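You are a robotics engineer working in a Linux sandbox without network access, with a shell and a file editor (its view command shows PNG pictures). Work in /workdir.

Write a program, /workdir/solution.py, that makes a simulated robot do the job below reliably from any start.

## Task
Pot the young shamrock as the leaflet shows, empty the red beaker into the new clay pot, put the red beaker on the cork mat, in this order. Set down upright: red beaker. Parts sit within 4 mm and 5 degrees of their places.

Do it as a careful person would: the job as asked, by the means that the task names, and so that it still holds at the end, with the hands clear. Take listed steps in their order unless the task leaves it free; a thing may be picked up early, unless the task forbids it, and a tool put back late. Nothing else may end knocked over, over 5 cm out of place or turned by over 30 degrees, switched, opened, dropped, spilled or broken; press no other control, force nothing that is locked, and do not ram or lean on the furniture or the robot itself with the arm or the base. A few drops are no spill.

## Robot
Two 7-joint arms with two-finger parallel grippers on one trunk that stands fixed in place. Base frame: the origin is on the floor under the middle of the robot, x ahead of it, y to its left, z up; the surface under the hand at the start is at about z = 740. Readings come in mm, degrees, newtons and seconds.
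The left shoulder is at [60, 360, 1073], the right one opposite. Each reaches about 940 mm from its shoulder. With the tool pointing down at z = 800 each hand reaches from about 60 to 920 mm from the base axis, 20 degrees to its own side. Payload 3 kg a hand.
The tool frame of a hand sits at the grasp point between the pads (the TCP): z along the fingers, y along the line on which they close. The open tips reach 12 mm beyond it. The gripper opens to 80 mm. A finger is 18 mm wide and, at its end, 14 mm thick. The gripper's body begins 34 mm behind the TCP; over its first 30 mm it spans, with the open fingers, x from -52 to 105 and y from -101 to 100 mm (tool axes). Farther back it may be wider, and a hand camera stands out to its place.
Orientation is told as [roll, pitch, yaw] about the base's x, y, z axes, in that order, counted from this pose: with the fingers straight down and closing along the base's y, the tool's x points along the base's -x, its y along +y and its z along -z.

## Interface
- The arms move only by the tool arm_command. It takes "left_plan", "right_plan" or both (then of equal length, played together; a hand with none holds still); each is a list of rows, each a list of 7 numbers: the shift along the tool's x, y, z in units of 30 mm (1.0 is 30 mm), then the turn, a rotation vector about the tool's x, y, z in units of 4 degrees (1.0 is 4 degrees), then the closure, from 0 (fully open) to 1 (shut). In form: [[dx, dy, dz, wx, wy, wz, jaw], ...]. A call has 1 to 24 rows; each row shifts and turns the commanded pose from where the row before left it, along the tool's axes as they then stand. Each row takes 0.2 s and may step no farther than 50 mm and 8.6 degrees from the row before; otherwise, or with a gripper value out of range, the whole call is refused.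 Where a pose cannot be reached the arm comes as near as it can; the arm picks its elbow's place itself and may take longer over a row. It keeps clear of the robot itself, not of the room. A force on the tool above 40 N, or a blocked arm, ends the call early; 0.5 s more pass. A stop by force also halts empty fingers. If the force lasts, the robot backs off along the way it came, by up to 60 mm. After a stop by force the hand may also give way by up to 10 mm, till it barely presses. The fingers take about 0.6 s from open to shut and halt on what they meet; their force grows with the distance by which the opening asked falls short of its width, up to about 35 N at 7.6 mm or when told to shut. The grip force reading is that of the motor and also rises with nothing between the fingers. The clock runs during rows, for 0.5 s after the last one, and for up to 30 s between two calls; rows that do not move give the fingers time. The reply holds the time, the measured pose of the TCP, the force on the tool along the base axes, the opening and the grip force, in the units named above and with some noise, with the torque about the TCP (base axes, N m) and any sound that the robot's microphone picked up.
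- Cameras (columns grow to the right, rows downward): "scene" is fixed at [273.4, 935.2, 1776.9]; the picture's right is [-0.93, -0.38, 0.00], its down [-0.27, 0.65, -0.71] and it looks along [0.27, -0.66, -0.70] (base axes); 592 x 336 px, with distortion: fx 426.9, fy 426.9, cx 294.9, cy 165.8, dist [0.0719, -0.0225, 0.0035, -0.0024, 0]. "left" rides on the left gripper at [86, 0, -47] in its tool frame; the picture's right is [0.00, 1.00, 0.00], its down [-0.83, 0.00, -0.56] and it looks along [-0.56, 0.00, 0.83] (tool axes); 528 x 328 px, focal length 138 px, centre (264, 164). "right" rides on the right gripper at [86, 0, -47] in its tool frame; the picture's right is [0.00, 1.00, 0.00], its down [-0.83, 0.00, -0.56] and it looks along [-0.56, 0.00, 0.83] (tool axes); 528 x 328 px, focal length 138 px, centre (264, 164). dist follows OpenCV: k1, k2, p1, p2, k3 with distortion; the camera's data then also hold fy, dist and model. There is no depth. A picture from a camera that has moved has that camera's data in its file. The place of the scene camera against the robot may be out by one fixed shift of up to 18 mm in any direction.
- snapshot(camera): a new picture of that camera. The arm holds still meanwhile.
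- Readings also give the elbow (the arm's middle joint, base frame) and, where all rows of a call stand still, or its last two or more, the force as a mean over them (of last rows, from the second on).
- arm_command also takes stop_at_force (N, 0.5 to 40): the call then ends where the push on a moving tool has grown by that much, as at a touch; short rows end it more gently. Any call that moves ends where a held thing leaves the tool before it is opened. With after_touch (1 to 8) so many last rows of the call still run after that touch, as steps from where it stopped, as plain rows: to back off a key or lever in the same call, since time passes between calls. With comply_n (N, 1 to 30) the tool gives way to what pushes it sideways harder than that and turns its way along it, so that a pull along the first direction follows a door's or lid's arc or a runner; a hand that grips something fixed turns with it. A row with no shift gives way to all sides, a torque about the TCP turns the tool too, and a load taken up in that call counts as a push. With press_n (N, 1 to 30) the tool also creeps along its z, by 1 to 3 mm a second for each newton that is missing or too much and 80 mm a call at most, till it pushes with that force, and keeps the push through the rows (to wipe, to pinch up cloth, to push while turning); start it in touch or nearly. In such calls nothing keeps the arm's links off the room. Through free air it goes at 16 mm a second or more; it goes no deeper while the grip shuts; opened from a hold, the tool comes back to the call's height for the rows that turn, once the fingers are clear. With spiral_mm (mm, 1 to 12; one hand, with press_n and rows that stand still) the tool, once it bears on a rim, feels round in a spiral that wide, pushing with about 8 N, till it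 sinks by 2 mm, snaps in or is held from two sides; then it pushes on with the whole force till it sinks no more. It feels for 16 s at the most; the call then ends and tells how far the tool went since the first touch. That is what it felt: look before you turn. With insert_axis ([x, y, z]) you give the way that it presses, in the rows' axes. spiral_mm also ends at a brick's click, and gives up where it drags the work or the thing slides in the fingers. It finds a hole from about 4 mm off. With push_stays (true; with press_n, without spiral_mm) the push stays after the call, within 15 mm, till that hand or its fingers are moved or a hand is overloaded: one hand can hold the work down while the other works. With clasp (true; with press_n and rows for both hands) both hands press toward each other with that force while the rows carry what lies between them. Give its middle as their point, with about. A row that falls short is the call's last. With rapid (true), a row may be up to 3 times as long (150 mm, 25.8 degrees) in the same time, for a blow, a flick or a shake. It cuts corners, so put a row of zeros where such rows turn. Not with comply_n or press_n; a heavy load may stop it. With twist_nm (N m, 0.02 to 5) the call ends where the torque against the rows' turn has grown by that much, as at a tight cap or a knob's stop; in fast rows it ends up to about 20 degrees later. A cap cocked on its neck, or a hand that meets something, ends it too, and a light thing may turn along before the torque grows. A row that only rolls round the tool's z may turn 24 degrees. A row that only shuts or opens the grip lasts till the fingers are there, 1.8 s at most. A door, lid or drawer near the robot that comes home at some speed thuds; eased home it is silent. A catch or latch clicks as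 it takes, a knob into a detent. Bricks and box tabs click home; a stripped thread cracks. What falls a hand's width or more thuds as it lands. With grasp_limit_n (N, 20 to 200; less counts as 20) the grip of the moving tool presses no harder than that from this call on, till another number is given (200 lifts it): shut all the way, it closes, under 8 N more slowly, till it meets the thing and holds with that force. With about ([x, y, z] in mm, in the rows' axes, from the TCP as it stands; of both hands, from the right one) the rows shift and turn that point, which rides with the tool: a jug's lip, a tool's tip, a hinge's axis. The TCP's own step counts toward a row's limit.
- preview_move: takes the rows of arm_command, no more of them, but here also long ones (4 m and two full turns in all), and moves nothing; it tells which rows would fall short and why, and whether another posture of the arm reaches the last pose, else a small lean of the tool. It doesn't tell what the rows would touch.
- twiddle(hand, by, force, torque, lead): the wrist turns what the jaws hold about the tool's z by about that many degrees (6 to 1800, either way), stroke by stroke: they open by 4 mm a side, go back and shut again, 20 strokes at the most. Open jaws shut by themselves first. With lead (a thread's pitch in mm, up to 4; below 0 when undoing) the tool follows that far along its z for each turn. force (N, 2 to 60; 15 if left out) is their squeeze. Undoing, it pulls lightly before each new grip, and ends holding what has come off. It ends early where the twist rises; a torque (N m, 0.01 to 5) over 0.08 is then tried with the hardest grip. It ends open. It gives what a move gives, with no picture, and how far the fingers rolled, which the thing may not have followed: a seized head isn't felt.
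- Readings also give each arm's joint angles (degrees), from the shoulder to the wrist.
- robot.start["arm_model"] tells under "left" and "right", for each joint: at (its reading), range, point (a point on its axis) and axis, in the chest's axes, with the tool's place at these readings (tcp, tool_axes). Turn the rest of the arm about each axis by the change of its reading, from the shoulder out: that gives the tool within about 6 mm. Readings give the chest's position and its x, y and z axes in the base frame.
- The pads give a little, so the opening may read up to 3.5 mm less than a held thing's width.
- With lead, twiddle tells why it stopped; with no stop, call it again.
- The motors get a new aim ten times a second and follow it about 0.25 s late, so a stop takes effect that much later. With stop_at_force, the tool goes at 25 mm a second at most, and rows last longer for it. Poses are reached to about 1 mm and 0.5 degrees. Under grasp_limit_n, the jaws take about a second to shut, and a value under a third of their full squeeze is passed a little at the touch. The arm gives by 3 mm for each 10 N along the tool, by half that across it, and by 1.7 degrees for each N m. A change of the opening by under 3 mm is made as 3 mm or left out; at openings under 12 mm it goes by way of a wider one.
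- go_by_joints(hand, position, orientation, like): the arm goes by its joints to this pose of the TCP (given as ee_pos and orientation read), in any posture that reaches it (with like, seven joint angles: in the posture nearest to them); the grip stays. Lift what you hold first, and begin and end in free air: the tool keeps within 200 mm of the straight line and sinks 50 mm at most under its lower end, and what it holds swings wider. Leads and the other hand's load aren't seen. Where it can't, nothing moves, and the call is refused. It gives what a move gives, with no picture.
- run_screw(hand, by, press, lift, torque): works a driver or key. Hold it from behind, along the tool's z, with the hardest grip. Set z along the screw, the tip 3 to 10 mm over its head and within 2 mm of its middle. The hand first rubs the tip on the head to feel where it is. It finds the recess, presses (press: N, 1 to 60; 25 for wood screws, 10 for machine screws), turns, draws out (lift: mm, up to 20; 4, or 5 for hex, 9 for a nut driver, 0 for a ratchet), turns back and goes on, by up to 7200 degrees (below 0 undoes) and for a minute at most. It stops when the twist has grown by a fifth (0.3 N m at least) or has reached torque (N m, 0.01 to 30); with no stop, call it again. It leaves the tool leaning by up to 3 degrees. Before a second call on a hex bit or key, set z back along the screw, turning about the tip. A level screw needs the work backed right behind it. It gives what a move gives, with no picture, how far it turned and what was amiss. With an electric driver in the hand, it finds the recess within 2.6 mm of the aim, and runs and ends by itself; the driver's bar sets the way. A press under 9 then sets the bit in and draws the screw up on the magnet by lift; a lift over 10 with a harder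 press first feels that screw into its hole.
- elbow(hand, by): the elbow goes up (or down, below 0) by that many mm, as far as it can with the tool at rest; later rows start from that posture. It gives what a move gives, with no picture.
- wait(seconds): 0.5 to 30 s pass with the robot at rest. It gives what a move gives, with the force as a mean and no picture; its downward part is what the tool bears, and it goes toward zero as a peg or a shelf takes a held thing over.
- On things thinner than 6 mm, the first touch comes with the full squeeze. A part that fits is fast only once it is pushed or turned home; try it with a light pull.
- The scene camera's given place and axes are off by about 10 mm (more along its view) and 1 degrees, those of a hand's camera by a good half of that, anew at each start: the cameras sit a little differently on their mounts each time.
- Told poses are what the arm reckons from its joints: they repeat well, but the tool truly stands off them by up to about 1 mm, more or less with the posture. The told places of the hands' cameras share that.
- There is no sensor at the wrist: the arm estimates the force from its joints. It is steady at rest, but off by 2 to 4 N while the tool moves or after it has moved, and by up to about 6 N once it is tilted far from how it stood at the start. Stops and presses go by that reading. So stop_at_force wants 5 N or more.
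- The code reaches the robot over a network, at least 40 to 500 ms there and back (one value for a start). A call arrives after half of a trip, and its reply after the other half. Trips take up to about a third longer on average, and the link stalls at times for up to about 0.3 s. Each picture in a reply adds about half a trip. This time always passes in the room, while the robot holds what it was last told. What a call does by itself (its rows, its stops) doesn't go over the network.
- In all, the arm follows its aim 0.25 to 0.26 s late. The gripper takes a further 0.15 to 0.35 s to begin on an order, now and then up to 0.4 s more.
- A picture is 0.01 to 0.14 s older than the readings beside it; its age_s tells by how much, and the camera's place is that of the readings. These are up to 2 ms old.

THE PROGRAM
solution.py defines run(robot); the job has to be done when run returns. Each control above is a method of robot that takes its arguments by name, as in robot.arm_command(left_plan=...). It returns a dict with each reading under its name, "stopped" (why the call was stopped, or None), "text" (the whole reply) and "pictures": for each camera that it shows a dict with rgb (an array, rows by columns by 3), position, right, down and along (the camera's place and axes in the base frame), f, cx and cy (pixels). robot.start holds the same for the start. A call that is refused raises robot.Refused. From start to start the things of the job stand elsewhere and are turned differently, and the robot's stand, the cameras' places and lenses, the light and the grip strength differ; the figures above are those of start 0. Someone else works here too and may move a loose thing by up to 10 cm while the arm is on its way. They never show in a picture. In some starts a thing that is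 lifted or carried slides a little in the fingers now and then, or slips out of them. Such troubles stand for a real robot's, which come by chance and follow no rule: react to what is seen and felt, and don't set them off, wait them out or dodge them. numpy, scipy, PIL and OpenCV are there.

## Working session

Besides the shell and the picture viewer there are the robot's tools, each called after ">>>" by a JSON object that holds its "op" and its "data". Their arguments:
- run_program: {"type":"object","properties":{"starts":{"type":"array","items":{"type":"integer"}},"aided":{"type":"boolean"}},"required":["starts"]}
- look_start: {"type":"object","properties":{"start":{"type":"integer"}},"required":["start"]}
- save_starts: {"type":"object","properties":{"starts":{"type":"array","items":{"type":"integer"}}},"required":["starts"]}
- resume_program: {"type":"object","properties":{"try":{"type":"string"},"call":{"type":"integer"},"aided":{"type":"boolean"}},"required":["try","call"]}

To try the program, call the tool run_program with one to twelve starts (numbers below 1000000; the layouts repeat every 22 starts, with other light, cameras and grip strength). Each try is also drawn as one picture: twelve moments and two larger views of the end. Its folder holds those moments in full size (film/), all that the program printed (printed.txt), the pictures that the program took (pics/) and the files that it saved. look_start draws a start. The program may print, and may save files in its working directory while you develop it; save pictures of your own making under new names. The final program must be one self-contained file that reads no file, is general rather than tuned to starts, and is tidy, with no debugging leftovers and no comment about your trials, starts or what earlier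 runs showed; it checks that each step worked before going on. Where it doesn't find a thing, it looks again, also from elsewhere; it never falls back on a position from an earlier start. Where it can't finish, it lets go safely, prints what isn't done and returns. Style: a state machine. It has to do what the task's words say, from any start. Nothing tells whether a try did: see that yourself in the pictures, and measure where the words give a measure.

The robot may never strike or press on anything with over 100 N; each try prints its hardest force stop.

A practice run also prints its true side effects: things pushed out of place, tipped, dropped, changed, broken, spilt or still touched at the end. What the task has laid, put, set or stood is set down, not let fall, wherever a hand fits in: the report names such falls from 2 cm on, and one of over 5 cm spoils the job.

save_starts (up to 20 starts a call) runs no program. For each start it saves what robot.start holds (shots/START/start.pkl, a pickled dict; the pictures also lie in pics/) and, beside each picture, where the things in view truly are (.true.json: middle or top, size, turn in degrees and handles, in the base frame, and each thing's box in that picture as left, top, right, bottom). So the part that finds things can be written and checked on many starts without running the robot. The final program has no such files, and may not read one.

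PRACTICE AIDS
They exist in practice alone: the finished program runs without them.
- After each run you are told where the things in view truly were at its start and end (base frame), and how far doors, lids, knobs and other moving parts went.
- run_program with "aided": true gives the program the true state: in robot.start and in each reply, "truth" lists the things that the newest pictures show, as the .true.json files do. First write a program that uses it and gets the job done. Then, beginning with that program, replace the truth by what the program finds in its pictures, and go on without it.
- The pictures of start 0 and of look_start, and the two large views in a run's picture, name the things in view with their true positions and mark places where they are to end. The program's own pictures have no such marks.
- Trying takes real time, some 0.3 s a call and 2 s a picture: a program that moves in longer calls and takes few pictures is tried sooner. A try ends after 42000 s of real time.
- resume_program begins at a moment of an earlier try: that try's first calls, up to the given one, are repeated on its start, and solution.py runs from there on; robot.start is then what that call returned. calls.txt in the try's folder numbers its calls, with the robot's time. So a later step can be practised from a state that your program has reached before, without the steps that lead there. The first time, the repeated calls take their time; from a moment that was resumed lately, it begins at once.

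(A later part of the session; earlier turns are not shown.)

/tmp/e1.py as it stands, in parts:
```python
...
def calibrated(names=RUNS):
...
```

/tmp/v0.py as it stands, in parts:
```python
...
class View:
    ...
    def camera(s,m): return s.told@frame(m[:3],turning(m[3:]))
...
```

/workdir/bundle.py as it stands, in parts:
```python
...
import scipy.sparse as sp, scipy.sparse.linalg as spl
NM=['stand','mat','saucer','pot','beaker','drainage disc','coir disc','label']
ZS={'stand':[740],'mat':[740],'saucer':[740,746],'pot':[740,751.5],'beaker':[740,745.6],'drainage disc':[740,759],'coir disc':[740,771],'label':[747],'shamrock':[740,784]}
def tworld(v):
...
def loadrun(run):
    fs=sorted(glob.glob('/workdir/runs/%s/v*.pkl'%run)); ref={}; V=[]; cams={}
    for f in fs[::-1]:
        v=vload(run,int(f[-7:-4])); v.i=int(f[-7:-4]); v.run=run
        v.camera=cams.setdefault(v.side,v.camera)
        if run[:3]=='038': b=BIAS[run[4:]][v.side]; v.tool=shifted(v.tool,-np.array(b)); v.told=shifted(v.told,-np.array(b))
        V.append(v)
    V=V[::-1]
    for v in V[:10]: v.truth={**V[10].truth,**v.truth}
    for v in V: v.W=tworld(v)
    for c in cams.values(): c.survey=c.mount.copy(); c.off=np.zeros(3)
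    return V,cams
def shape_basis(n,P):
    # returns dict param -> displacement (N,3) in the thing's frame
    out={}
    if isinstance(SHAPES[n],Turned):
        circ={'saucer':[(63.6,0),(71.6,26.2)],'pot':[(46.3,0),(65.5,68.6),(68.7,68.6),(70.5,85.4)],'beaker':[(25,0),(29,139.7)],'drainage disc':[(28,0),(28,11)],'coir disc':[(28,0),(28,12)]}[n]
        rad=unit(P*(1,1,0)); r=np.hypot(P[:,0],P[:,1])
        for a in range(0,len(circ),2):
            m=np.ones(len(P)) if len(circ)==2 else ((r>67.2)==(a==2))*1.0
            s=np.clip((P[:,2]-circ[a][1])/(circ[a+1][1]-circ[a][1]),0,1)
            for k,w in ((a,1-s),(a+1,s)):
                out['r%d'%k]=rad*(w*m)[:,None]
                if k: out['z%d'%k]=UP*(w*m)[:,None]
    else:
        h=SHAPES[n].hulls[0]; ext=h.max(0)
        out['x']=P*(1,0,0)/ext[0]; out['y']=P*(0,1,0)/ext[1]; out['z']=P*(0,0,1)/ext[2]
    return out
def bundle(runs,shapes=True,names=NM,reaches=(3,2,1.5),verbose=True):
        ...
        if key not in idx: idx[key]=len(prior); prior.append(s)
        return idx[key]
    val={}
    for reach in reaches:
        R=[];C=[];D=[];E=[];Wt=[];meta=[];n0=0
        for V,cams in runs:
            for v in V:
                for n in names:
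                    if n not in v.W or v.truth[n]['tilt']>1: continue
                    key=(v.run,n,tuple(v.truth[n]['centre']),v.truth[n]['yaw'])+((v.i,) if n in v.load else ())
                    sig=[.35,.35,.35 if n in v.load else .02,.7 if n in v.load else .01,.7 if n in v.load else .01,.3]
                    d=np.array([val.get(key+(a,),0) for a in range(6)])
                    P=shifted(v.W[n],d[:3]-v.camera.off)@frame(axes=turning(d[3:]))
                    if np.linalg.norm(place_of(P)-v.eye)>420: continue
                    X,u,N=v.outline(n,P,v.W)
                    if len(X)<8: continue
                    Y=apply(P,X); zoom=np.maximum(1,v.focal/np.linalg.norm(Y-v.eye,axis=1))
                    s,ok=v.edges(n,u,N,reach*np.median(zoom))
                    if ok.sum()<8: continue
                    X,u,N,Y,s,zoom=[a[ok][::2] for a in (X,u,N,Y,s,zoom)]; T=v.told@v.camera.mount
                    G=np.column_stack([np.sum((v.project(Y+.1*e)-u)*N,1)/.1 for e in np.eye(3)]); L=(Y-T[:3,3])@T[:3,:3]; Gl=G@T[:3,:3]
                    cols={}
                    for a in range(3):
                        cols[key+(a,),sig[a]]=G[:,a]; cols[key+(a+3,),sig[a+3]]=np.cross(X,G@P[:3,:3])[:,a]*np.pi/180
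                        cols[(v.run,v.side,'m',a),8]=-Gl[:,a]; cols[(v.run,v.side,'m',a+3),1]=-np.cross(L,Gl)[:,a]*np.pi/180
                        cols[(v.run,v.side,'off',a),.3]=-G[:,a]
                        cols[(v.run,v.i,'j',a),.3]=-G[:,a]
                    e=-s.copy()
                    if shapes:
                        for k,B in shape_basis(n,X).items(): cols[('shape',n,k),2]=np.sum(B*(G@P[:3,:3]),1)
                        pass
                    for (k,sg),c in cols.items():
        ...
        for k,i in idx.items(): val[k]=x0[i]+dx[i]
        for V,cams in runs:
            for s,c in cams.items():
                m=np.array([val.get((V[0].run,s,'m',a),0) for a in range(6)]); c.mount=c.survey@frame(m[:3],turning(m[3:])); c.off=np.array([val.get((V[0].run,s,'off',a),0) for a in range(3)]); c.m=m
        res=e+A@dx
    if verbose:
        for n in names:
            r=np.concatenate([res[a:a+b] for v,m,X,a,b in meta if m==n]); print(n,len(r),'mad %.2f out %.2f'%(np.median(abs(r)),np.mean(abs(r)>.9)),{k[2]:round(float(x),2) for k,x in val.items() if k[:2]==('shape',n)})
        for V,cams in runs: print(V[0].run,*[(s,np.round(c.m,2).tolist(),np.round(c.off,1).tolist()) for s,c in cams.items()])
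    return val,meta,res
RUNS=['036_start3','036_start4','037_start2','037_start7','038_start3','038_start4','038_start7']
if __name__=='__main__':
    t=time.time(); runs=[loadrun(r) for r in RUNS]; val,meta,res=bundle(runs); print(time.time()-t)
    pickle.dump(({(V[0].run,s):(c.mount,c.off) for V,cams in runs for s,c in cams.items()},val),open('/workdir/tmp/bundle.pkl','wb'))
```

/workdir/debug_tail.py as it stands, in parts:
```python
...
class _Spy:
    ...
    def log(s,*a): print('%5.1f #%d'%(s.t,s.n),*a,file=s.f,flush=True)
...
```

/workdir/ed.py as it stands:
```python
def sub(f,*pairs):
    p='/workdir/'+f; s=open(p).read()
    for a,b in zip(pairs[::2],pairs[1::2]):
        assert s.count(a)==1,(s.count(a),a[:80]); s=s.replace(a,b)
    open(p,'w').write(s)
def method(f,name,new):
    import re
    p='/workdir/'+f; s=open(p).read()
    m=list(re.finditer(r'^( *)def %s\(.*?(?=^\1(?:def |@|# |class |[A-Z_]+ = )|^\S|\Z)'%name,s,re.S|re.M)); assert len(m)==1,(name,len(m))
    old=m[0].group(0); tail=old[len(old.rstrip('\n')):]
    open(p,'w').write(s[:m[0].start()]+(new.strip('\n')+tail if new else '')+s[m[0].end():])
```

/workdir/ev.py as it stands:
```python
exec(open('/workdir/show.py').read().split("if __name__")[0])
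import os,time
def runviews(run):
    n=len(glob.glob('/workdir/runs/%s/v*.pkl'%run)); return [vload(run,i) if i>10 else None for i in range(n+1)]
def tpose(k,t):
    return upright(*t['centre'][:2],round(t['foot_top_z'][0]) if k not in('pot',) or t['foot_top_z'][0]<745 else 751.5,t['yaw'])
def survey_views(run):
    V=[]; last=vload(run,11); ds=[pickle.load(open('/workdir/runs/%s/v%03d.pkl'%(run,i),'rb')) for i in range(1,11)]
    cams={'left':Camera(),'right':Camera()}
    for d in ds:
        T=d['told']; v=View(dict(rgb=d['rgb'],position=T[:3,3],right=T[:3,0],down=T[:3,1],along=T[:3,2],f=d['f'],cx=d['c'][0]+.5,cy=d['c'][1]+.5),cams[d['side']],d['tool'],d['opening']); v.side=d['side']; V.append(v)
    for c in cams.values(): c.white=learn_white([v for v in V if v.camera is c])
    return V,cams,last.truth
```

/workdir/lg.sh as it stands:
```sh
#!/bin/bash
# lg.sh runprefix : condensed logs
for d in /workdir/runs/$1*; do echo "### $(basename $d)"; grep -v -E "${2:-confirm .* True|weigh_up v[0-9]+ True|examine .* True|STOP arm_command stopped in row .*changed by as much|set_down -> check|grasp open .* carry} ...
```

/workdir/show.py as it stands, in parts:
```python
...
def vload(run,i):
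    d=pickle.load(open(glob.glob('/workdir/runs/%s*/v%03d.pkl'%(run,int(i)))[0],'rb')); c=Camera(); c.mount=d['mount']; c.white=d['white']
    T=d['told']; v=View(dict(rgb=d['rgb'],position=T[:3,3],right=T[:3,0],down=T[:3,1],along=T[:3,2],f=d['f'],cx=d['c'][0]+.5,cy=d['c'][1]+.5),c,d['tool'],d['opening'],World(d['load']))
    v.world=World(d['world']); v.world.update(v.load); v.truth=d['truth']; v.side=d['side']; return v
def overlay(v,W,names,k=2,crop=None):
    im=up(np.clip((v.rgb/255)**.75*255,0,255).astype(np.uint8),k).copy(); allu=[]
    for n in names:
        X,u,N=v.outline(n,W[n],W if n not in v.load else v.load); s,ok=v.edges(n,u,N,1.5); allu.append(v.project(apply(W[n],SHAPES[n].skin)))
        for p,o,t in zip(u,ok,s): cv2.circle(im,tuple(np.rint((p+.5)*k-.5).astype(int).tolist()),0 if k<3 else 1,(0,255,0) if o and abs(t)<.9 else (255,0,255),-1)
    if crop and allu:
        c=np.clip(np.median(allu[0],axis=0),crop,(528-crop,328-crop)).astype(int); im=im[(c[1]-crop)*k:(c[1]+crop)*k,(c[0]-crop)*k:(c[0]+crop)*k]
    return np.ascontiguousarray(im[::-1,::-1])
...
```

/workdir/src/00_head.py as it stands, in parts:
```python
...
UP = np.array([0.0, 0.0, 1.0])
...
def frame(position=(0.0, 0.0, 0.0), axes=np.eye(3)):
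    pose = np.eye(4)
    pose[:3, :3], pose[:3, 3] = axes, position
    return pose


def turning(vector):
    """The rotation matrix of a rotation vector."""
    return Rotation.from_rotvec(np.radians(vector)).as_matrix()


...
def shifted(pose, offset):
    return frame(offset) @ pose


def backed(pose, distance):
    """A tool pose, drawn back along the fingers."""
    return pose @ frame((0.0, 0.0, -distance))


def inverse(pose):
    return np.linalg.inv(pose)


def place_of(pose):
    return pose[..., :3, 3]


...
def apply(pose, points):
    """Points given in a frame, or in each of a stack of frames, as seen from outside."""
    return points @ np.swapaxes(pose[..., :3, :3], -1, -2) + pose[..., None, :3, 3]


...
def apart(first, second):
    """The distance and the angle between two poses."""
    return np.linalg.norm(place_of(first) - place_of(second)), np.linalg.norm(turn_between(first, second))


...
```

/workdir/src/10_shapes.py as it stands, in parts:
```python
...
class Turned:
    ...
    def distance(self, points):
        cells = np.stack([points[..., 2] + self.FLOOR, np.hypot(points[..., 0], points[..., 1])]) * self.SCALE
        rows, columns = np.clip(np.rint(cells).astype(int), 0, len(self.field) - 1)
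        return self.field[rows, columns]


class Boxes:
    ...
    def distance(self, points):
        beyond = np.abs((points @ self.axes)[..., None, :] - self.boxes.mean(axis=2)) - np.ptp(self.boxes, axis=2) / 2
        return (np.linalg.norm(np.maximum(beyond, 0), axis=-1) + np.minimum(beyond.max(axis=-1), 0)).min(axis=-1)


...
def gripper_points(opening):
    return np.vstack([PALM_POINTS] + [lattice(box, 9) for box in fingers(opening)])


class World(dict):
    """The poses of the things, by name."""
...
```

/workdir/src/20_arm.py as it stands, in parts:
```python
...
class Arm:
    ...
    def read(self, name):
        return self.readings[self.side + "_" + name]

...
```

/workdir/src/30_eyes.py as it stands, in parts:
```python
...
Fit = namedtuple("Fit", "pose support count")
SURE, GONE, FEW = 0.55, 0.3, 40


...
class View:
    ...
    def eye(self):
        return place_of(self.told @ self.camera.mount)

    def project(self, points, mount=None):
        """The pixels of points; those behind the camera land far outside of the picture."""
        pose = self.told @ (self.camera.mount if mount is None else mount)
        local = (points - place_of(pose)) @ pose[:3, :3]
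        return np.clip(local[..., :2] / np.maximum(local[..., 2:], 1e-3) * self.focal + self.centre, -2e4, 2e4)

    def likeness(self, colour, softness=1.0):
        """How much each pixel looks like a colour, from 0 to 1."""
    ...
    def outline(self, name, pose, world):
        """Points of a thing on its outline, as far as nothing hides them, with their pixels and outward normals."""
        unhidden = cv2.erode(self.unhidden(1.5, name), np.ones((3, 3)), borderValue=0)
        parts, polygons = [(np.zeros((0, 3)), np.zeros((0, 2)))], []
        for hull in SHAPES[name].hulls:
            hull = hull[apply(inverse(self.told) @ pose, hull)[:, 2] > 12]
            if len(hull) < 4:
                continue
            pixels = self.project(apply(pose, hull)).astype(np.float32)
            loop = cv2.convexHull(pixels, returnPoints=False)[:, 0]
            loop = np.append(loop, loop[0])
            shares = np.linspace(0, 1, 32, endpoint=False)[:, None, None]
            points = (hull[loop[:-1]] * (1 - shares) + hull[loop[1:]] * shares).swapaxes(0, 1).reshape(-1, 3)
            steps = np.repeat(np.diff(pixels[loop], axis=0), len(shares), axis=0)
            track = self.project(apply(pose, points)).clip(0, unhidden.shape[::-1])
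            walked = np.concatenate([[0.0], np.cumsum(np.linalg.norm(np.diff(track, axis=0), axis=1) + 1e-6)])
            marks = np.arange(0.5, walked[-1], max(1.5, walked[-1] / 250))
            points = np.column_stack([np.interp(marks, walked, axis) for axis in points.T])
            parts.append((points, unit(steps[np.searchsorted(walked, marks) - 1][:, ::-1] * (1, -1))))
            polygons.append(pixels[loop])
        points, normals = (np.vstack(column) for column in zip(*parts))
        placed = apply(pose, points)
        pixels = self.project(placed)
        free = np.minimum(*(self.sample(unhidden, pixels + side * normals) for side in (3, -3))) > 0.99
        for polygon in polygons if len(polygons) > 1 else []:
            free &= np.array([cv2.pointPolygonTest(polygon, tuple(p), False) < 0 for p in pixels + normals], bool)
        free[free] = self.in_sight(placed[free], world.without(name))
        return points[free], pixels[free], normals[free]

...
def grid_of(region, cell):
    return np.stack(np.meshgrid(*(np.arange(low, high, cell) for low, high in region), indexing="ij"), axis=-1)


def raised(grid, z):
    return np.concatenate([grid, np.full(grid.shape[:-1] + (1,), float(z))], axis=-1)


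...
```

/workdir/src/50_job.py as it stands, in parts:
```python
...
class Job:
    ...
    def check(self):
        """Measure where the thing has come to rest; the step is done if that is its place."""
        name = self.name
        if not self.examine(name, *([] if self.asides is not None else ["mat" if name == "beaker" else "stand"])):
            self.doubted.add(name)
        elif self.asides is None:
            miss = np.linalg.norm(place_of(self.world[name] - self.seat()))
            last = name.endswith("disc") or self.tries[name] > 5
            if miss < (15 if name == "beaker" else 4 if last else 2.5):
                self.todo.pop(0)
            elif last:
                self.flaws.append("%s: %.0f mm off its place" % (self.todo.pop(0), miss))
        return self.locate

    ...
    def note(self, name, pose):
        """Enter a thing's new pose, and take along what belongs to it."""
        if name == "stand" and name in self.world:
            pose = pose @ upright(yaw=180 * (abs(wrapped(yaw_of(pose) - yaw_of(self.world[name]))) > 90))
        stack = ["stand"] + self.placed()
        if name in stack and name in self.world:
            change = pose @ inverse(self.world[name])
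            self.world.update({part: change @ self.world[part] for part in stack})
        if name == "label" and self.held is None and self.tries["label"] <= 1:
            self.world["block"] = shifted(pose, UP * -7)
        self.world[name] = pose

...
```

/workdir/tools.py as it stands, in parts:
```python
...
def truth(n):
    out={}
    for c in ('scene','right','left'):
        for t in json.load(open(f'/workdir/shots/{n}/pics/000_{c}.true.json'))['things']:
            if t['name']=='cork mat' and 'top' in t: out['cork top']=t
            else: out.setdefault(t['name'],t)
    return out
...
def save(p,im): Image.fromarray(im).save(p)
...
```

>>> {"op": "run_program", "data": {"starts": [2,3,4,7], "aided": true}}

```text
start 2: the program ran to its end; ended at 108 s after 52 calls; force stops 0; side effects: none; picture: runs/041_start2/film.png
truly, at the start (base frame, mm): wooden pot stand middle [787.0, 32.0, 750.0], turned 7.0 degrees; yellow name label middle [623.0, -75.0, 769.0], turned -109.0 degrees; glazed saucer middle [629.0, 288.0, 753.0], turned 36.0 degrees; new clay pot middle [857.0, 389.0, 783.0], turned 113.0 degrees; drainage disc middle [569.0, 468.0, 746.0], turned 135.0 degrees; coir disc middle [691.0, 504.0, 747.0], turned -70.0 degrees; young shamrock middle [805.0, -151.0, 763.0], turned 12.0 degrees; red beaker middle [783.0, -391.0, 810.0], turned 35.0 degrees; cork mat top [647.0, -246.0, 745.0], turned -43.0 degrees; third young leaf tuft middle [780.0, -150.0, 838.0], turned to 0.0 degrees (shut -45.0, open 60.0); fourth young leaf tuft middle [794.0, -176.0, 836.0], turned to 0.0 degrees (shut -45.0, open 60.0); cork mat middle [647.0, -246.0, 743.0], turned -43.0 degrees; fifth young leaf tuft middle [825.0, -170.0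, 834.0], turned to 0.0 degrees (shut -45.0, open 60.0); second young leaf tuft middle [799.0, -124.0, 834.0], turned to 0.0 degrees (shut -45.0, open 60.0); first young leaf tuft middle [831.0, -138.0, 830.0], turned to 0.0 degrees (shut -45.0, open 60.0); little label block middle [623.0, -75.0, 750.0], turned -109.0 degrees
truly, at the end (base frame, mm): wooden pot stand middle [788.0, 32.0, 750.0], turned 6.0 degrees; yellow name label middle [623.0, -75.0, 769.0], turned -109.0 degrees; glazed saucer middle [787.0, 50.0, 760.0], turned -32.0 degrees; new clay pot middle [857.0, 389.0, 783.0], turned 113.0 degrees; drainage disc middle [569.0, 468.0, 746.0], turned 135.0 degrees; coir disc middle [691.0, 504.0, 747.0], turned -70.0 degrees; young shamrock middle [805.0, -151.0, 763.0], turned 12.0 degrees; red beaker middle [783.0, -391.0, 810.0], turned 35.0 degrees; cork mat top [647.0, -246.0, 745.0], turned -43.0 degrees
truly, parts that move: third young leaf tuft turns from -45 (shut) to 60 (open) degrees: 0 at the start, 0 to 0 on the way, 0 at the end; fourth young leaf tuft turns from -45 (shut) to 60 (open) degrees: 0 at the start, 0 to 0 on the way, 0 at the end; fifth young leaf tuft turns from -45 (shut) to 60 (open) degrees: 0 at the start, 0 to 0 on the way, 0 at the end; second young leaf tuft turns from -45 (shut) to 60 (open) degrees: 0 at the start, 0 to 0 on the way, 0 at the end; first young leaf tuft turns from -45 (shut) to 60 (open) degrees: 0 at the start, 0 to 0 on the way, 0 at the end
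Stopped: no way to handle the saucer
saucer: not done
pot: not done
drainage disc: not done
coir disc: not done
shamrock: not done
label: not done
soil: not done
beaker: not done

start 3: the program ran to its end; ended at 582 s after 339 calls; force stops 0; side effects: none; picture: runs/041_start3/film.png
truly, at the start (base frame, mm): wooden pot stand middle [741.0, 20.0, 750.0], turned -89.0 degrees; yellow name label middle [632.0, -127.0, 769.0], turned -100.0 degrees; glazed saucer middle [639.0, 271.0, 753.0], turned -81.0 degrees; new clay pot middle [852.0, 247.0, 783.0], turned -76.0 degrees; drainage disc middle [782.0, 441.0, 746.0], turned -102.0 degrees; coir disc middle [615.0, 434.0, 747.0], turned 7.0 degrees; young shamrock middle [670.0, -422.0, 763.0], turned 180.0 degrees; red beaker middle [753.0, -165.0, 810.0], turned 157.0 degrees; cork mat top [625.0, -265.0, 745.0], turned -118.0 degrees; fifth young leaf tuft middle [655.0, -400.0, 834.0], turned to 0.0 degrees (shut -45.0, open 60.0); fourth young leaf tuft middle [686.0, -401.0, 836.0], turned to 0.0 degrees (shut -45.0, open 60.0); first young leaf tuft middle [642.0, -430.0, 830.0], turned to 0.0 degrees (shut -45.0, open 60.0); third young leaf tuft middle [695.0, -429.0, 838.0], turned to 0.0 degrees (shut -45.0, open 60.0); second young leaf tuft middle [670.0, -450.0, 834.0], turned to 0.0 degrees (shut -45.0, open 60.0)
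truly, at the end (base frame, mm): wooden pot stand middle [741.0, 20.0, 750.0], turned -89.0 degrees; yellow name label middle [654.0, 18.0, 769.0], turned -89.0 degrees; glazed saucer middle [759.0, 22.0, 759.0], turned -125.0 degrees; new clay pot middle [758.0, 21.0, 795.0], turned -89.0 degrees; young shamrock middle [760.0, 22.0, 807.0], turned 121.0 degrees; red beaker middle [753.0, -165.0, 810.0], turned 157.0 degrees; cork mat top [625.0, -265.0, 745.0], turned -118.0 degrees
truly, parts that move: fifth young leaf tuft turns from -45 (shut) to 60 (open) degrees: 0 at the start, 0 to 0 on the way, 0 at the end; fourth young leaf tuft turns from -45 (shut) to 60 (open) degrees: 0 at the start, -12.3 to 0 on the way, -0.7 at the end; first young leaf tuft turns from -45 (shut) to 60 (open) degrees: 0 at the start, 0 to 0.7 on the way, 0.7 at the end; third young leaf tuft turns from -45 (shut) to 60 (open) degrees: 0 at the start, -0.5 to 0 on the way, -0.4 at the end; second young leaf tuft turns from -45 (shut) to 60 (open) degrees: 0 at the start, -20.8 to 0 on the way, -0.6 at the end
Stopped: too many tries at the soil
soil: not done
beaker: not done

start 4: the program ran to its end; ended at 522 s after 328 calls; force stops 0; side effects: none; picture: runs/041_start4/film.png
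truly, at the start (base frame, mm): wooden pot stand middle [677.0, 42.0, 750.0], turned -63.0 degrees; yellow name label middle [623.0, -138.0, 769.0], turned -99.0 degrees; glazed saucer middle [651.0, 270.0, 753.0], turned -168.0 degrees; new clay pot middle [854.0, 396.0, 783.0], turned 87.0 degrees; drainage disc middle [583.0, 439.0, 746.0], turned -116.0 degrees; coir disc middle [717.0, 411.0, 747.0], turned 50.0 degrees; young shamrock middle [745.0, -314.0, 763.0], turned 125.0 degrees; red beaker middle [787.0, -162.0, 810.0], turned 85.0 degrees; cork mat top [589.0, -290.0, 745.0], turned -87.0 degrees; first young leaf tuft middle [722.0, -296.0, 830.0], turned to 0.0 degrees (shut -45.0, open 60.0); second young leaf tuft middle [723.0, -330.0, 834.0], turned to 0.0 degrees (shut -45.0, open 60.0); fifth young leaf tuft middle [754.0, -288.0, 834.0], turned to 0.0 degrees (shut -45.0, open 60.0); third young leaf tuft middle [754.0, -338.0, 838.0], turned to 0.0 degrees (shut -45.0, open 60.0); fourth young leaf tuft middle [772.0, -314.0, 836.0], turned to 0.0 degrees (shut -45.0, open 60.0); little label block middle [623.0, -138.0, 750.0], turned -99.0 degrees; cork mat middle [589.0, -290.0, 743.0], turned -87.0 degrees
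truly, at the end (base frame, mm): wooden pot stand middle [676.0, 42.0, 750.0], turned -63.0 degrees; yellow name label middle [599.0, 2.0, 769.0], turned -63.0 degrees; glazed saucer middle [689.0, 48.0, 759.0], turned 158.0 degrees; new clay pot middle [690.0, 48.0, 795.0], turned 41.0 degrees; young shamrock middle [690.0, 50.0, 807.0], turned 161.0 degrees; red beaker middle [589.0, -290.0, 816.0], turned 131.0 degrees; cork mat top [589.0, -290.0, 745.0], turned -87.0 degrees
truly, parts that move: first young leaf tuft turns from -45 (shut) to 60 (open) degrees: 0 at the start, -3.6 to 3.5 on the way, -0.3 at the end; second young leaf tuft turns from -45 (shut) to 60 (open) degrees: 0 at the start, -19.6 to 0 on the way, -0.6 at the end; fifth young leaf tuft turns from -45 (shut) to 60 (open) degrees: 0 at the start, -39.1 to 0 on the way, -0.5 at the end; third young leaf tuft turns from -45 (shut) to 60 (open) degrees: 0 at the start, -1.4 to 0.1 on the way, -0.5 at the end; fourth young leaf tuft turns from -45 (shut) to 60 (open) degrees: 0 at the start, 0 to 0.1 on the way, -0 at the end

start 7: the program ran to its end; ended at 146 s after 76 calls; force stops 0; side effects: none; picture: runs/041_start7/film.png
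truly, at the start (base frame, mm): wooden pot stand middle [790.0, 17.0, 750.0], turned -84.0 degrees; yellow name label middle [616.0, -98.0, 769.0], turned -112.0 degrees; glazed saucer middle [758.0, 406.0, 753.0], turned 171.0 degrees; new clay pot middle [734.0, 223.0, 783.0], turned -177.0 degrees; drainage disc middle [604.0, 92.0, 746.0], turned 88.0 degrees; coir disc middle [615.0, 495.0, 747.0], turned -107.0 degrees; young shamrock middle [840.0, -154.0, 763.0], turned 45.0 degrees; red beaker middle [663.0, -397.0, 810.0], turned 152.0 degrees; cork mat top [588.0, -211.0, 745.0], turned 91.0 degrees; cork mat middle [588.0, -211.0, 743.0], turned 91.0 degrees; third young leaf tuft middle [818.0, -166.0, 838.0], turned to 0.0 degrees (shut -45.0, open 60.0); fourth young leaf tuft middle [844.0, -180.0, 836.0], turned to 0.0 degrees (shut -45.0, open 60.0); second young leaf tuft middle [820.0, -135.0, 834.0], turned to 0.0 degrees (shut -45.0, open 60.0); little label block middle [616.0, -98.0, 750.0], turned -112.0 degrees
truly, at the end (base frame, mm): wooden pot stand middle [790.0, 17.0, 750.0], turned -84.0 degrees; yellow name label middle [616.0, -98.0, 769.0], turned -112.0 degrees; glazed saucer middle [808.0, 19.0, 760.0], turned 147.0 degrees; new clay pot middle [734.0, 223.0, 783.0], turned -177.0 degrees; drainage disc middle [604.0, 92.0, 746.0], turned 88.0 degrees; coir disc middle [615.0, 495.0, 747.0], turned -107.0 degrees; young shamrock middle [840.0, -154.0, 763.0], turned 45.0 degrees; red beaker middle [663.0, -397.0, 810.0], turned 152.0 degrees; cork mat top [588.0, -211.0, 745.0], turned 91.0 degrees
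truly, parts that move: third young leaf tuft turns from -45 (shut) to 60 (open) degrees: 0 at the start, 0 to 0 on the way, 0 at the end; fourth young leaf tuft turns from -45 (shut) to 60 (open) degrees: 0 at the start, 0 to 0 on the way, 0 at the end; second young leaf tuft turns from -45 (shut) to 60 (open) degrees: 0 at the start, 0 to 0 on the way, 0 at the end; first young leaf tuft turns from -45 (shut) to 60 (open) degrees: 0 at the start, 0 to 0 on the way, 0 at the end; fifth young leaf tuft turns from -45 (shut) to 60 (open) degrees: 0 at the start, 0 to 0 on the way, 0 at the end
Stopped: no way to handle the saucer
saucer: not done
pot: not done
drainage disc: not done
coir disc: not done
shamrock: not done
label: not done
soil: not done
beaker: not done
```

```bash
cd /workdir && ./lg.sh 041 'confirm .* True|weigh_up v[0-9]+ True|examine .* True|STOP arm_command stopped in row .*changed by as much|set_down -> check|grasp open .* carry|survey|choose ==|END'
```

```text
### 041_start2
#43 MOVED saucer [783.0, 50.0, 772.0] [ 4. 0. -12.] yaw 1.0 tilt 0 arm_command tcp [-63. -26. 12.] -> [-64. -26. 11.]
#50 check saucer (0.9,2.0) z746 tilt0 todo 8 
### 041_start3
#49 check saucer (-1.7,2.0) z746 tilt0 todo 7 
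#68 check pot (-0.7,1.0) z752 tilt0 todo 6 
#93 travel FAILED 
#97 check drainage disc (0.3,1.0) z759 tilt0 todo 5 
#121 check coir disc (-0.7,0.0) z771 tilt0 todo 4 
#144 check shamrock (-1.7,3.0) z784 tilt0 todo 3 
#165 check label (0.5,0.5) z747 tilt0 todo 2 
#178 approach -> recover 
#184 seek v58 beaker True e(-0.0,-0.2,-0.1) 
#195 approach -> recover 
#201 seek v64 beaker True e(-0.6,-0.3,-0.1) 
#212 approach -> recover 
#218 seek v70 beaker True e(-0.3,-0.2,-0.1) 
#229 approach -> recover 
#235 seek v76 beaker True e(-0.4,0.3,-0.1) 
#246 approach -> recover 
#252 seek v82 beaker True e(-0.4,-0.0,-0.1) 
#263 approach -> recover 
#269 seek v88 beaker True e(-0.2,-0.2,-0.1) 
#280 approach -> recover 
#286 seek v94 beaker True e(-0.0,-0.1,-0.1) 
#297 approach -> recover 
#303 seek v100 beaker True e(-0.6,-0.2,-0.1) 
#314 approach -> recover 
#320 seek v106 beaker True e(-0.5,-0.1,-0.1) 
#331 approach -> recover 
#337 seek v112 beaker True e(-0.5,-0.2,-0.1) 
### 041_start4
#45 MOVED saucer [691.0, 50.0, 773.0] [ -2. -3. -13.] yaw 0.0 tilt 0 arm_command tcp [35. 58. 10.] -> [35. 58. 10.]
#49 check saucer (0.6,-1.7) z746 tilt0 todo 7 
#68 check pot (1.0,-0.8) z752 tilt0 todo 6 
#90 check drainage disc (-0.8,0.1) z759 tilt0 todo 5 
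#115 check coir disc (-1.2,-0.8) z771 tilt0 todo 4 
#139 check shamrock (-0.8,-4.4) z784 tilt0 todo 4 
#162 check shamrock (-1.7,0.6) z784 tilt0 todo 4 
#184 check shamrock (-1.2,-0.8) z784 tilt0 todo 4 
#206 check shamrock (-3.5,-0.8) z784 tilt0 todo 4 
#228 check shamrock (0.1,-0.3) z784 tilt0 todo 3 
#249 check label (0.7,0.7) z747 tilt0 todo 2 
#267 confirm v85 beaker False s0.49/199 e(-1.4,-0.7,-0.1) 
#267 approach -> recover 
#273 seek v86 beaker True e(-1.1,-0.0,-0.1) 
#297 seek v97 stand True e(0.1,0.1,0.1 y1) 
#312 seek v101 mat True e(0.2,0.2,-0.5 y0) 
#326 check beaker (0.0,0.0) z746 tilt0 todo 0 
### 041_start7
#38 carry -> divert 
#47 check saucer (-402.8,-2.8) z740 tilt0 todo 8 
#67 MOVED saucer [802.0, 20.0, 772.0] [ 6. -1. -12.] yaw 1.0 tilt 0 arm_command tcp [-62. -24. 13.] -> [-63. -24. 12.]
#74 check saucer (-0.1,2.1) z746 tilt0 todo 8 
```

```bash
cd /workdir && (sed -n '/#8[89] /p;/#9[0-7] /p;/#17[0-8] /p' runs/041_start3/log.txt; echo; grep -E "sham" runs/041_start4/log.txt | grep -v -E "confirm|survey|END"; grep -A12 "choose == shamrock" runs/041_start4/log.txt | grep weigh | head -12;  sed -n '/#3[5-8] /p' runs/041_start7/log.txt) | sed 's/^ *[0-9.]* //' | cut -c1-175
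```

```text
#88 weigh_up v33 True o53.4 priore(-0.7,-0.4,-0.2) s0.83/103 e(-0.8,-0.5,-0.0) 
#88 confirm v33 pot True s0.88/172 e(-0.2,-0.7,-0.8) 
#92 set_down -> check goal z787 TRUEMISS (0.3,1.0) z759 tilt0 
#93 travel FAILED 
#97 confirm v34 stand True s1.00/83 e(0.3,0.4,0.1 y0) 
#97 examine v34 drainage disc True s0.87/3600 e(0.6,0.5,-0.5) 
#97 check drainage disc TRUEMISS (0.3,1.0) z759 tilt0 todo 5  
#97 choose == coir disc: coir disc left grip1 cost7  (2s cpu)
#171 confirm v54 beaker True s1.00/159 e(-1.6,0.5,-0.1) 
#173 confirm v55 beaker True s1.00/181 e(-1.0,0.4,-0.1) 
#175 confirm v56 beaker True s1.00/211 e(-1.1,0.4,-0.1) 
#177 confirm v57 beaker True s0.84/250 e(-1.6,0.7,-0.1) 
#178    STOP arm_command stopped in row 5 (right hand): the force on the tool changed by as much as was asked; the 
#178 approach -> recover 

#26 examine v11 shamrock True 0.93 e(0.2,0.3,0.0 y0) 
#115 choose == shamrock: shamrock right grip0 cost3  (0s cpu)
#139 examine v43 shamrock True 0.82 e(-1.7,1.9,0.0 y1) 
#139 check shamrock TRUEMISS (-0.8,-4.4) z784 tilt0 todo 4  
#139 choose == shamrock: shamrock right grip0 cost2  (0s cpu)
#162 examine v50 shamrock True 0.83 e(-2.3,1.6,0.0 y1) 
#162 check shamrock TRUEMISS (-1.7,0.6) z784 tilt0 todo 4  
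#162 choose == shamrock: shamrock right grip0 cost2  (0s cpu)
#184 examine v57 shamrock True 0.80 e(-1.9,1.1,0.0 y0) 
#184 check shamrock TRUEMISS (-1.2,-0.8) z784 tilt0 todo 4  
#184 choose == shamrock: shamrock right grip0 cost2  (0s cpu)
#206 examine v64 shamrock True 0.86 e(-1.5,0.9,0.0 y0) 
#206 check shamrock TRUEMISS (-3.5,-0.8) z784 tilt0 todo 4  
#206 choose == shamrock: shamrock right grip0 cost2  (0s cpu)
#228 examine v71 shamrock True 0.85 e(-1.2,1.8,0.0 y0) 
#228 check shamrock TRUEMISS (0.1,-0.3) z784 tilt0 todo 3  
#129 weigh_up v41 True o35.4 priore(0.6,-2.1,-0.6 y1 t0/1) s0.62/131 e(0.0,-1.4,-3.1 y0 t1/1) 
#131 weigh_up v42 True o35.1 priore(0.8,0.1,-3.0 y1 t0/1) s0.57/130 e(2.1,-0.5,-3.6 y1 t1/1) 
#152 weigh_up v48 True o29.2 priore(-2.3,1.3,-0.8 y-1 t0/5) s0.38/130 e(-0.9,-0.7,-0.4 y-0 t2/5) 
#154 weigh_up v49 True o29.2 priore(-0.5,-2.1,0.2 y-2 t0/5) s0.30/132 e(0.1,-1.5,2.2 y-0 t1/5) 
#174 weigh_up v55 True o29.4 priore(-2.4,1.8,-0.9 y-5 t0/5) s0.40/133 e(-1.2,0.8,-0.0 y-4 t2/5) 
#176 weigh_up v56 True o29.4 priore(-0.4,-1.0,0.3 y-5 t0/5) s0.38/133 e(-1.1,-0.9,1.0 y-4 t1/5) 
#196 weigh_up v62 True o35.4 priore(1.2,0.1,-0.0 y3 t0/1) s0.29/133 e(0.7,-1.5,0.9 y3 t1/1) 
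#198 weigh_up v63 True o35.4 priore(0.5,0.8,-0.4 y3 t0/1) s0.33/134 e(0.0,-0.8,0.5 y3 t1/1) 
#218 weigh_up v69 True o33.8 priore(-0.6,0.1,-1.1 y-0 t0/2) s0.48/133 e(-1.1,0.0,-0.3 y0 t0/2) 
#220 weigh_up v70 True o33.8 priore(-0.7,-0.3,-0.3 y-0 t0/2) s0.37/136 e(-1.7,-0.3,1.1 y0 t0/2) 
#38 weigh_up v15 True o4.9 priore(1.5,0.0,1.1 t1/3) s0.78/193 e(0.8,0.1,-0.7 t4/3) 
#38 grasp open 4.9 -> carry intool [2.1 1.9 3.1] 
#38 carry -> divert 
```

```bash
cd /workdir && cat > /tmp/q1.py <<'E'
exec(open('/workdir/bundle.py').read().split("if __name__=='__main__'")[0])
v=vload('041_start3',57); W=tworld(v); T=v.tool
for d in (0,8,16,22):
    P=apply(backed(T,-d),gripper_points(80)); print(d,{k:round(float(World({k:W[k]}).distance(P,table=False).min()),1) for k in ('mat','beaker','block','stand','label','pot')},'table %.1f'%(P[:,2].min()-740))
print(place_of(T).round(1),T[:3,2].round(2),[ (d,apply(T,np.array([[0,0,-d]]))[0].round()) for d in (112,150,207,245)])
print(open('/workdir/runs/041_start3/calls.txt').read().split('\n')[177:179])
ims=[]
for run,i in [('041_start4',42),('041_start4',49),('041_start3',None),('038_start7',None)]:
    if i is None: i=int([l for l in open('/workdir/runs/%s/log.txt'%run) if 'weigh_up' in l and 28<float(l.split(' o')[1].split()[0])<42][-1].split(' v')[1].split()[0])
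    v=vload(run,i); ims.append(overlay(v,v.world,['shamrock'],3,65))
save('/workdir/tmp/a.png',np.hstack(ims))
E
python3 /tmp/q1.py; grep -h "examine v.* shamrock" runs/03[68]*/log.txt runs/041*/log.txt | awk '{print $4,$7,$8,$9}' | tr '\n' ';'
```

```text
0 {'mat': 59.4, 'beaker': 24.5, 'block': 19.0, 'stand': 44.7, 'label': 24.4, 'pot': 14.9} table 39.6
8 {'mat': 58.8, 'beaker': 19.5, 'block': 18.9, 'stand': 44.1, 'label': 23.3, 'pot': 12.0} table 39.0
16 {'mat': 58.3, 'beaker': 15.5, 'block': 18.8, 'stand': 43.6, 'label': 24.5, 'pot': 10.4} table 38.5
22 {'mat': 57.9, 'beaker': 13.6, 'block': 18.9, 'stand': 43.2, 'label': 23.7, 'pot': 9.3} table 38.1
[ 707.2 -150.4  828.5] [ 0.95 -0.29 -0.07] [(112, array([ 600., -118.,  836.])), (150, array([ 564., -106.,  839.])), (207, array([510., -90., 843.])), (245, array([474., -79., 845.]))]
['178 311.5 s arm_command', '179 313.6 s arm_command']
v11 0.95 e(-1.5,1.6,0.0 y1);v11 0.96 e(0.2,0.6,0.0 y1);v42 0.83 e(-1.2,2.8,0.0 y0);v47 0.85 e(-2.1,2.2,0.0 y0);v52 0.82 e(-1.2,2.5,0.0 y0);v11 0.96 e(-1.4,1.4,0.0 y1);v43 0.97 e(-1.9,1.8,0.0 y1);v50 0.84 e(-0.6,1.4,0.0 y0);v11 0.93 e(0.4,0.3,0.0 y1);v44 0.83 e(-2.4,2.7,0.0 y0);v11 0.93 e(0.8,-1.1,0.0 y1);v46 0.86 e(-1.3,-0.5,0.0 y-2);v11 0.89 e(0.4,-1.9,0.0 y1);v11 0.96 e(-0.9,0.8,0.0 y1);v46 0.87 e(-1.3,0.4,0.0 y0);v11 0.93 e(0.2,0.3,0.0 y0);v43 0.82 e(-1.7,1.9,0.0 y1);v50 0.83 e(-2.3,1.6,0.0 y1);v57 0.80 e(-1.9,1.1,0.0 y0);v64 0.86 e(-1.5,0.9,0.0 y0);v71 0.85 e(-1.2,1.8,0.0 y0);v11 0.94 e(0.9,-0.2,0.0 y1);
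```

View /workdir/tmp/a.png

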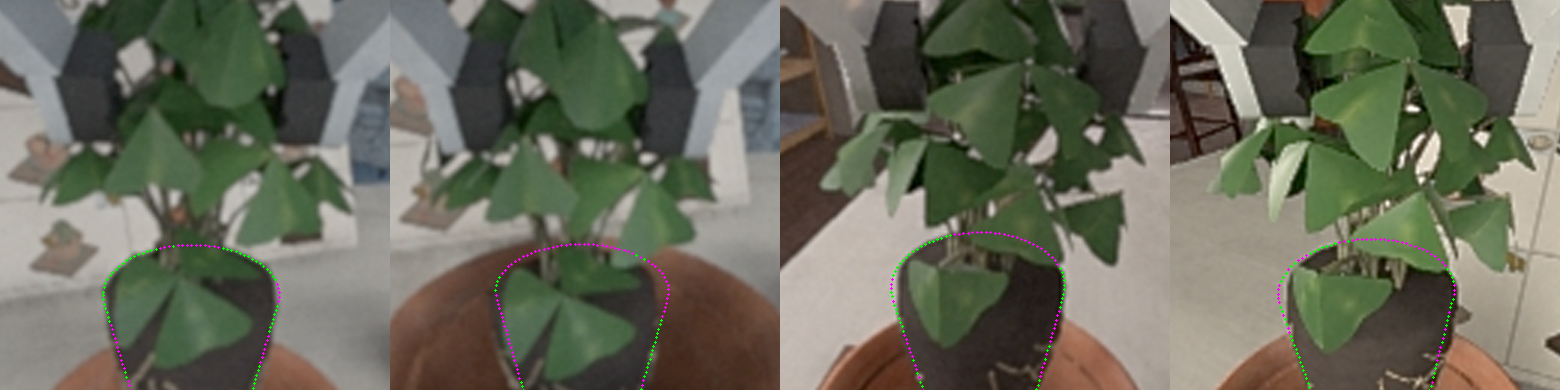

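```bash
cd /workdir && python3 - <<'E'
from ed import *
sub('src/50_job.py','''        if name == "label" and self.held is None and self.tries["label"] <= 1:
''','''        if name == "label" and (name not in self.world or apart(self.world[name], self.world["block"])[0] < 10):
''','(15 if name == "beaker" else 4 if last else 2.5)','(15 if name == "beaker" else 4 if last or name == "saucer" else 2.5)')
sub('src/30_eyes.py','''side in (3, -3))) > 0.99
''','''side in (3, -3))) > 0.99
        free &= apply(inverse(self.told), placed)[:, 2] > NEAREST
''','hull)[:, 2] > 12]','hull)[:, 2] > NEAREST / 3]','SURE, GONE, FEW = 0.55, 0.3, 40','SURE, GONE, FEW = 0.55, 0.3, 40\nNEAREST = 30.0')
s=open('bundle.py').read()
s=s.replace("'coir disc':[(28,0),(28,12)]}","'coir disc':[(28,0),(28,12)],'shamrock':[(22,0),(27.5,46)]}")
s=s.replace("if n not in v.W or v.truth[n]['tilt']>1: continue","if n not in v.W or v.truth[n]['tilt']>(7 if n=='shamrock' else 1): continue\n                    C0=UP*23*(n=='shamrock'); ts=max(.7,v.truth[n]['tilt'])")
s=s.replace(".7 if n in v.load else .01,.7 if n in v.load else .01","ts if n in v.load else .01,ts if n in v.load else .01").replace("@frame(axes=turning(d[3:]))","@frame(C0,turning(d[3:]))@frame(-C0)").replace("np.cross(X,G@P[:3,:3])","np.cross(X-C0,G@P[:3,:3])")
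s=s.replace("                    if ok.sum()<8: continue","                    if n=='shamrock': ok&=(X[:,2]<44)&(n in v.load)\n                    if ok.sum()<8: continue")
s=s.replace("RUNS=['036_start3','036_start4','037_start2','037_start7','038_start3','038_start4','038_start7']","RUNS=['036_start4','037_start2','038_start3','038_start4','038_start7','041_start3','041_start4']").replace("'coir disc','label']\n","'coir disc','label','shamrock']\n").replace("v.truth={**V[10].truth,**v.truth}","v.truth={**V[10].truth,**v.truth}")
s=s.replace("        for V,cams in runs: print(V[0].run","        for V,cams in runs[:0]: print(V[0].run")
open('bundle.py','w').write(s)
E
python3 bundle.py
cat > /tmp/f1.py <<'E'
exec(open('/tmp/e1.py').read().split("if __name__=='__main__':\n    V=")[0])
V=calibrated(); n='shamrock'; out=[]
for v in V:
    if n in v.W and v.i>10 and not v.load and np.linalg.norm((v.eye-place_of(v.W[n]))[:2])<20 and 225<v.eye[2]-v.W[n][2,3]<255: v.maps={}; out.append(v)
pickle.dump([(v.rgb.astype(np.uint8),v.told,v.focal,v.centre,v.camera.mount,v.camera.white,v.tool,shifted(v.W[n],-v.camera.off*0),v.run,v.i) for v in out],open('/workdir/tmp/tops.pkl','wb')); print(len(out))
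ims=[]
for v in out[:3]+out[-3:]:
    g=apply(v.W[n],raised(grid_of([(-65,65)]*2,.5),80).reshape(-1,3)).reshape(260,260,3); px=v.project(g).astype(np.float32)
    ims.append(np.vstack([np.clip((np.maximum(cv2.remap(v.rgb,px,None,cv2.INTER_CUBIC),0)/255)**.75*255,0,255).astype(np.uint8),np.repeat(cv2.remap(v.likeness('leaves')*255,px,None,cv2.INTER_LINEAR)[...,None],3,2).astype(np.uint8)]))
save('/workdir/tmp/a.png',np.hstack(ims))
E
python3 /tmp/f1.py
```

```text
stand 24888 mad 0.13 out 0.00 {'x': -0.07, 'y': -0.04, 'z': -0.01}
mat 12218 mad 0.14 out 0.01 {'x': -0.32, 'y': -0.27, 'z': -0.24}
saucer 11325 mad 0.16 out 0.02 {'r0': -0.06, 'r1': -0.06, 'z1': 0.05}
pot 21833 mad 0.20 out 0.04 {'r0': 0.16, 'r1': 0.25, 'z1': -0.07, 'r2': -0.05, 'z2': -0.07, 'r3': 0.11, 'z3': -0.36}
beaker 24147 mad 0.20 out 0.03 {'r0': 0.25, 'r1': 0.1, 'z1': -0.12}
drainage disc 5238 mad 0.21 out 0.07 {'r0': 0.06, 'r1': 0.06, 'z1': -0.31}
coir disc 7797 mad 0.17 out 0.02 {'r0': -0.01, 'r1': 0.04, 'z1': -0.27}
label 8950 mad 0.22 out 0.05 {'x': -0.11, 'y': -0.08, 'z': -0.32}
shamrock 795 mad 0.40 out 0.18 {'r0': 0.48, 'r1': 0.5, 'z1': -0.06}
124.16694188117981
20
```

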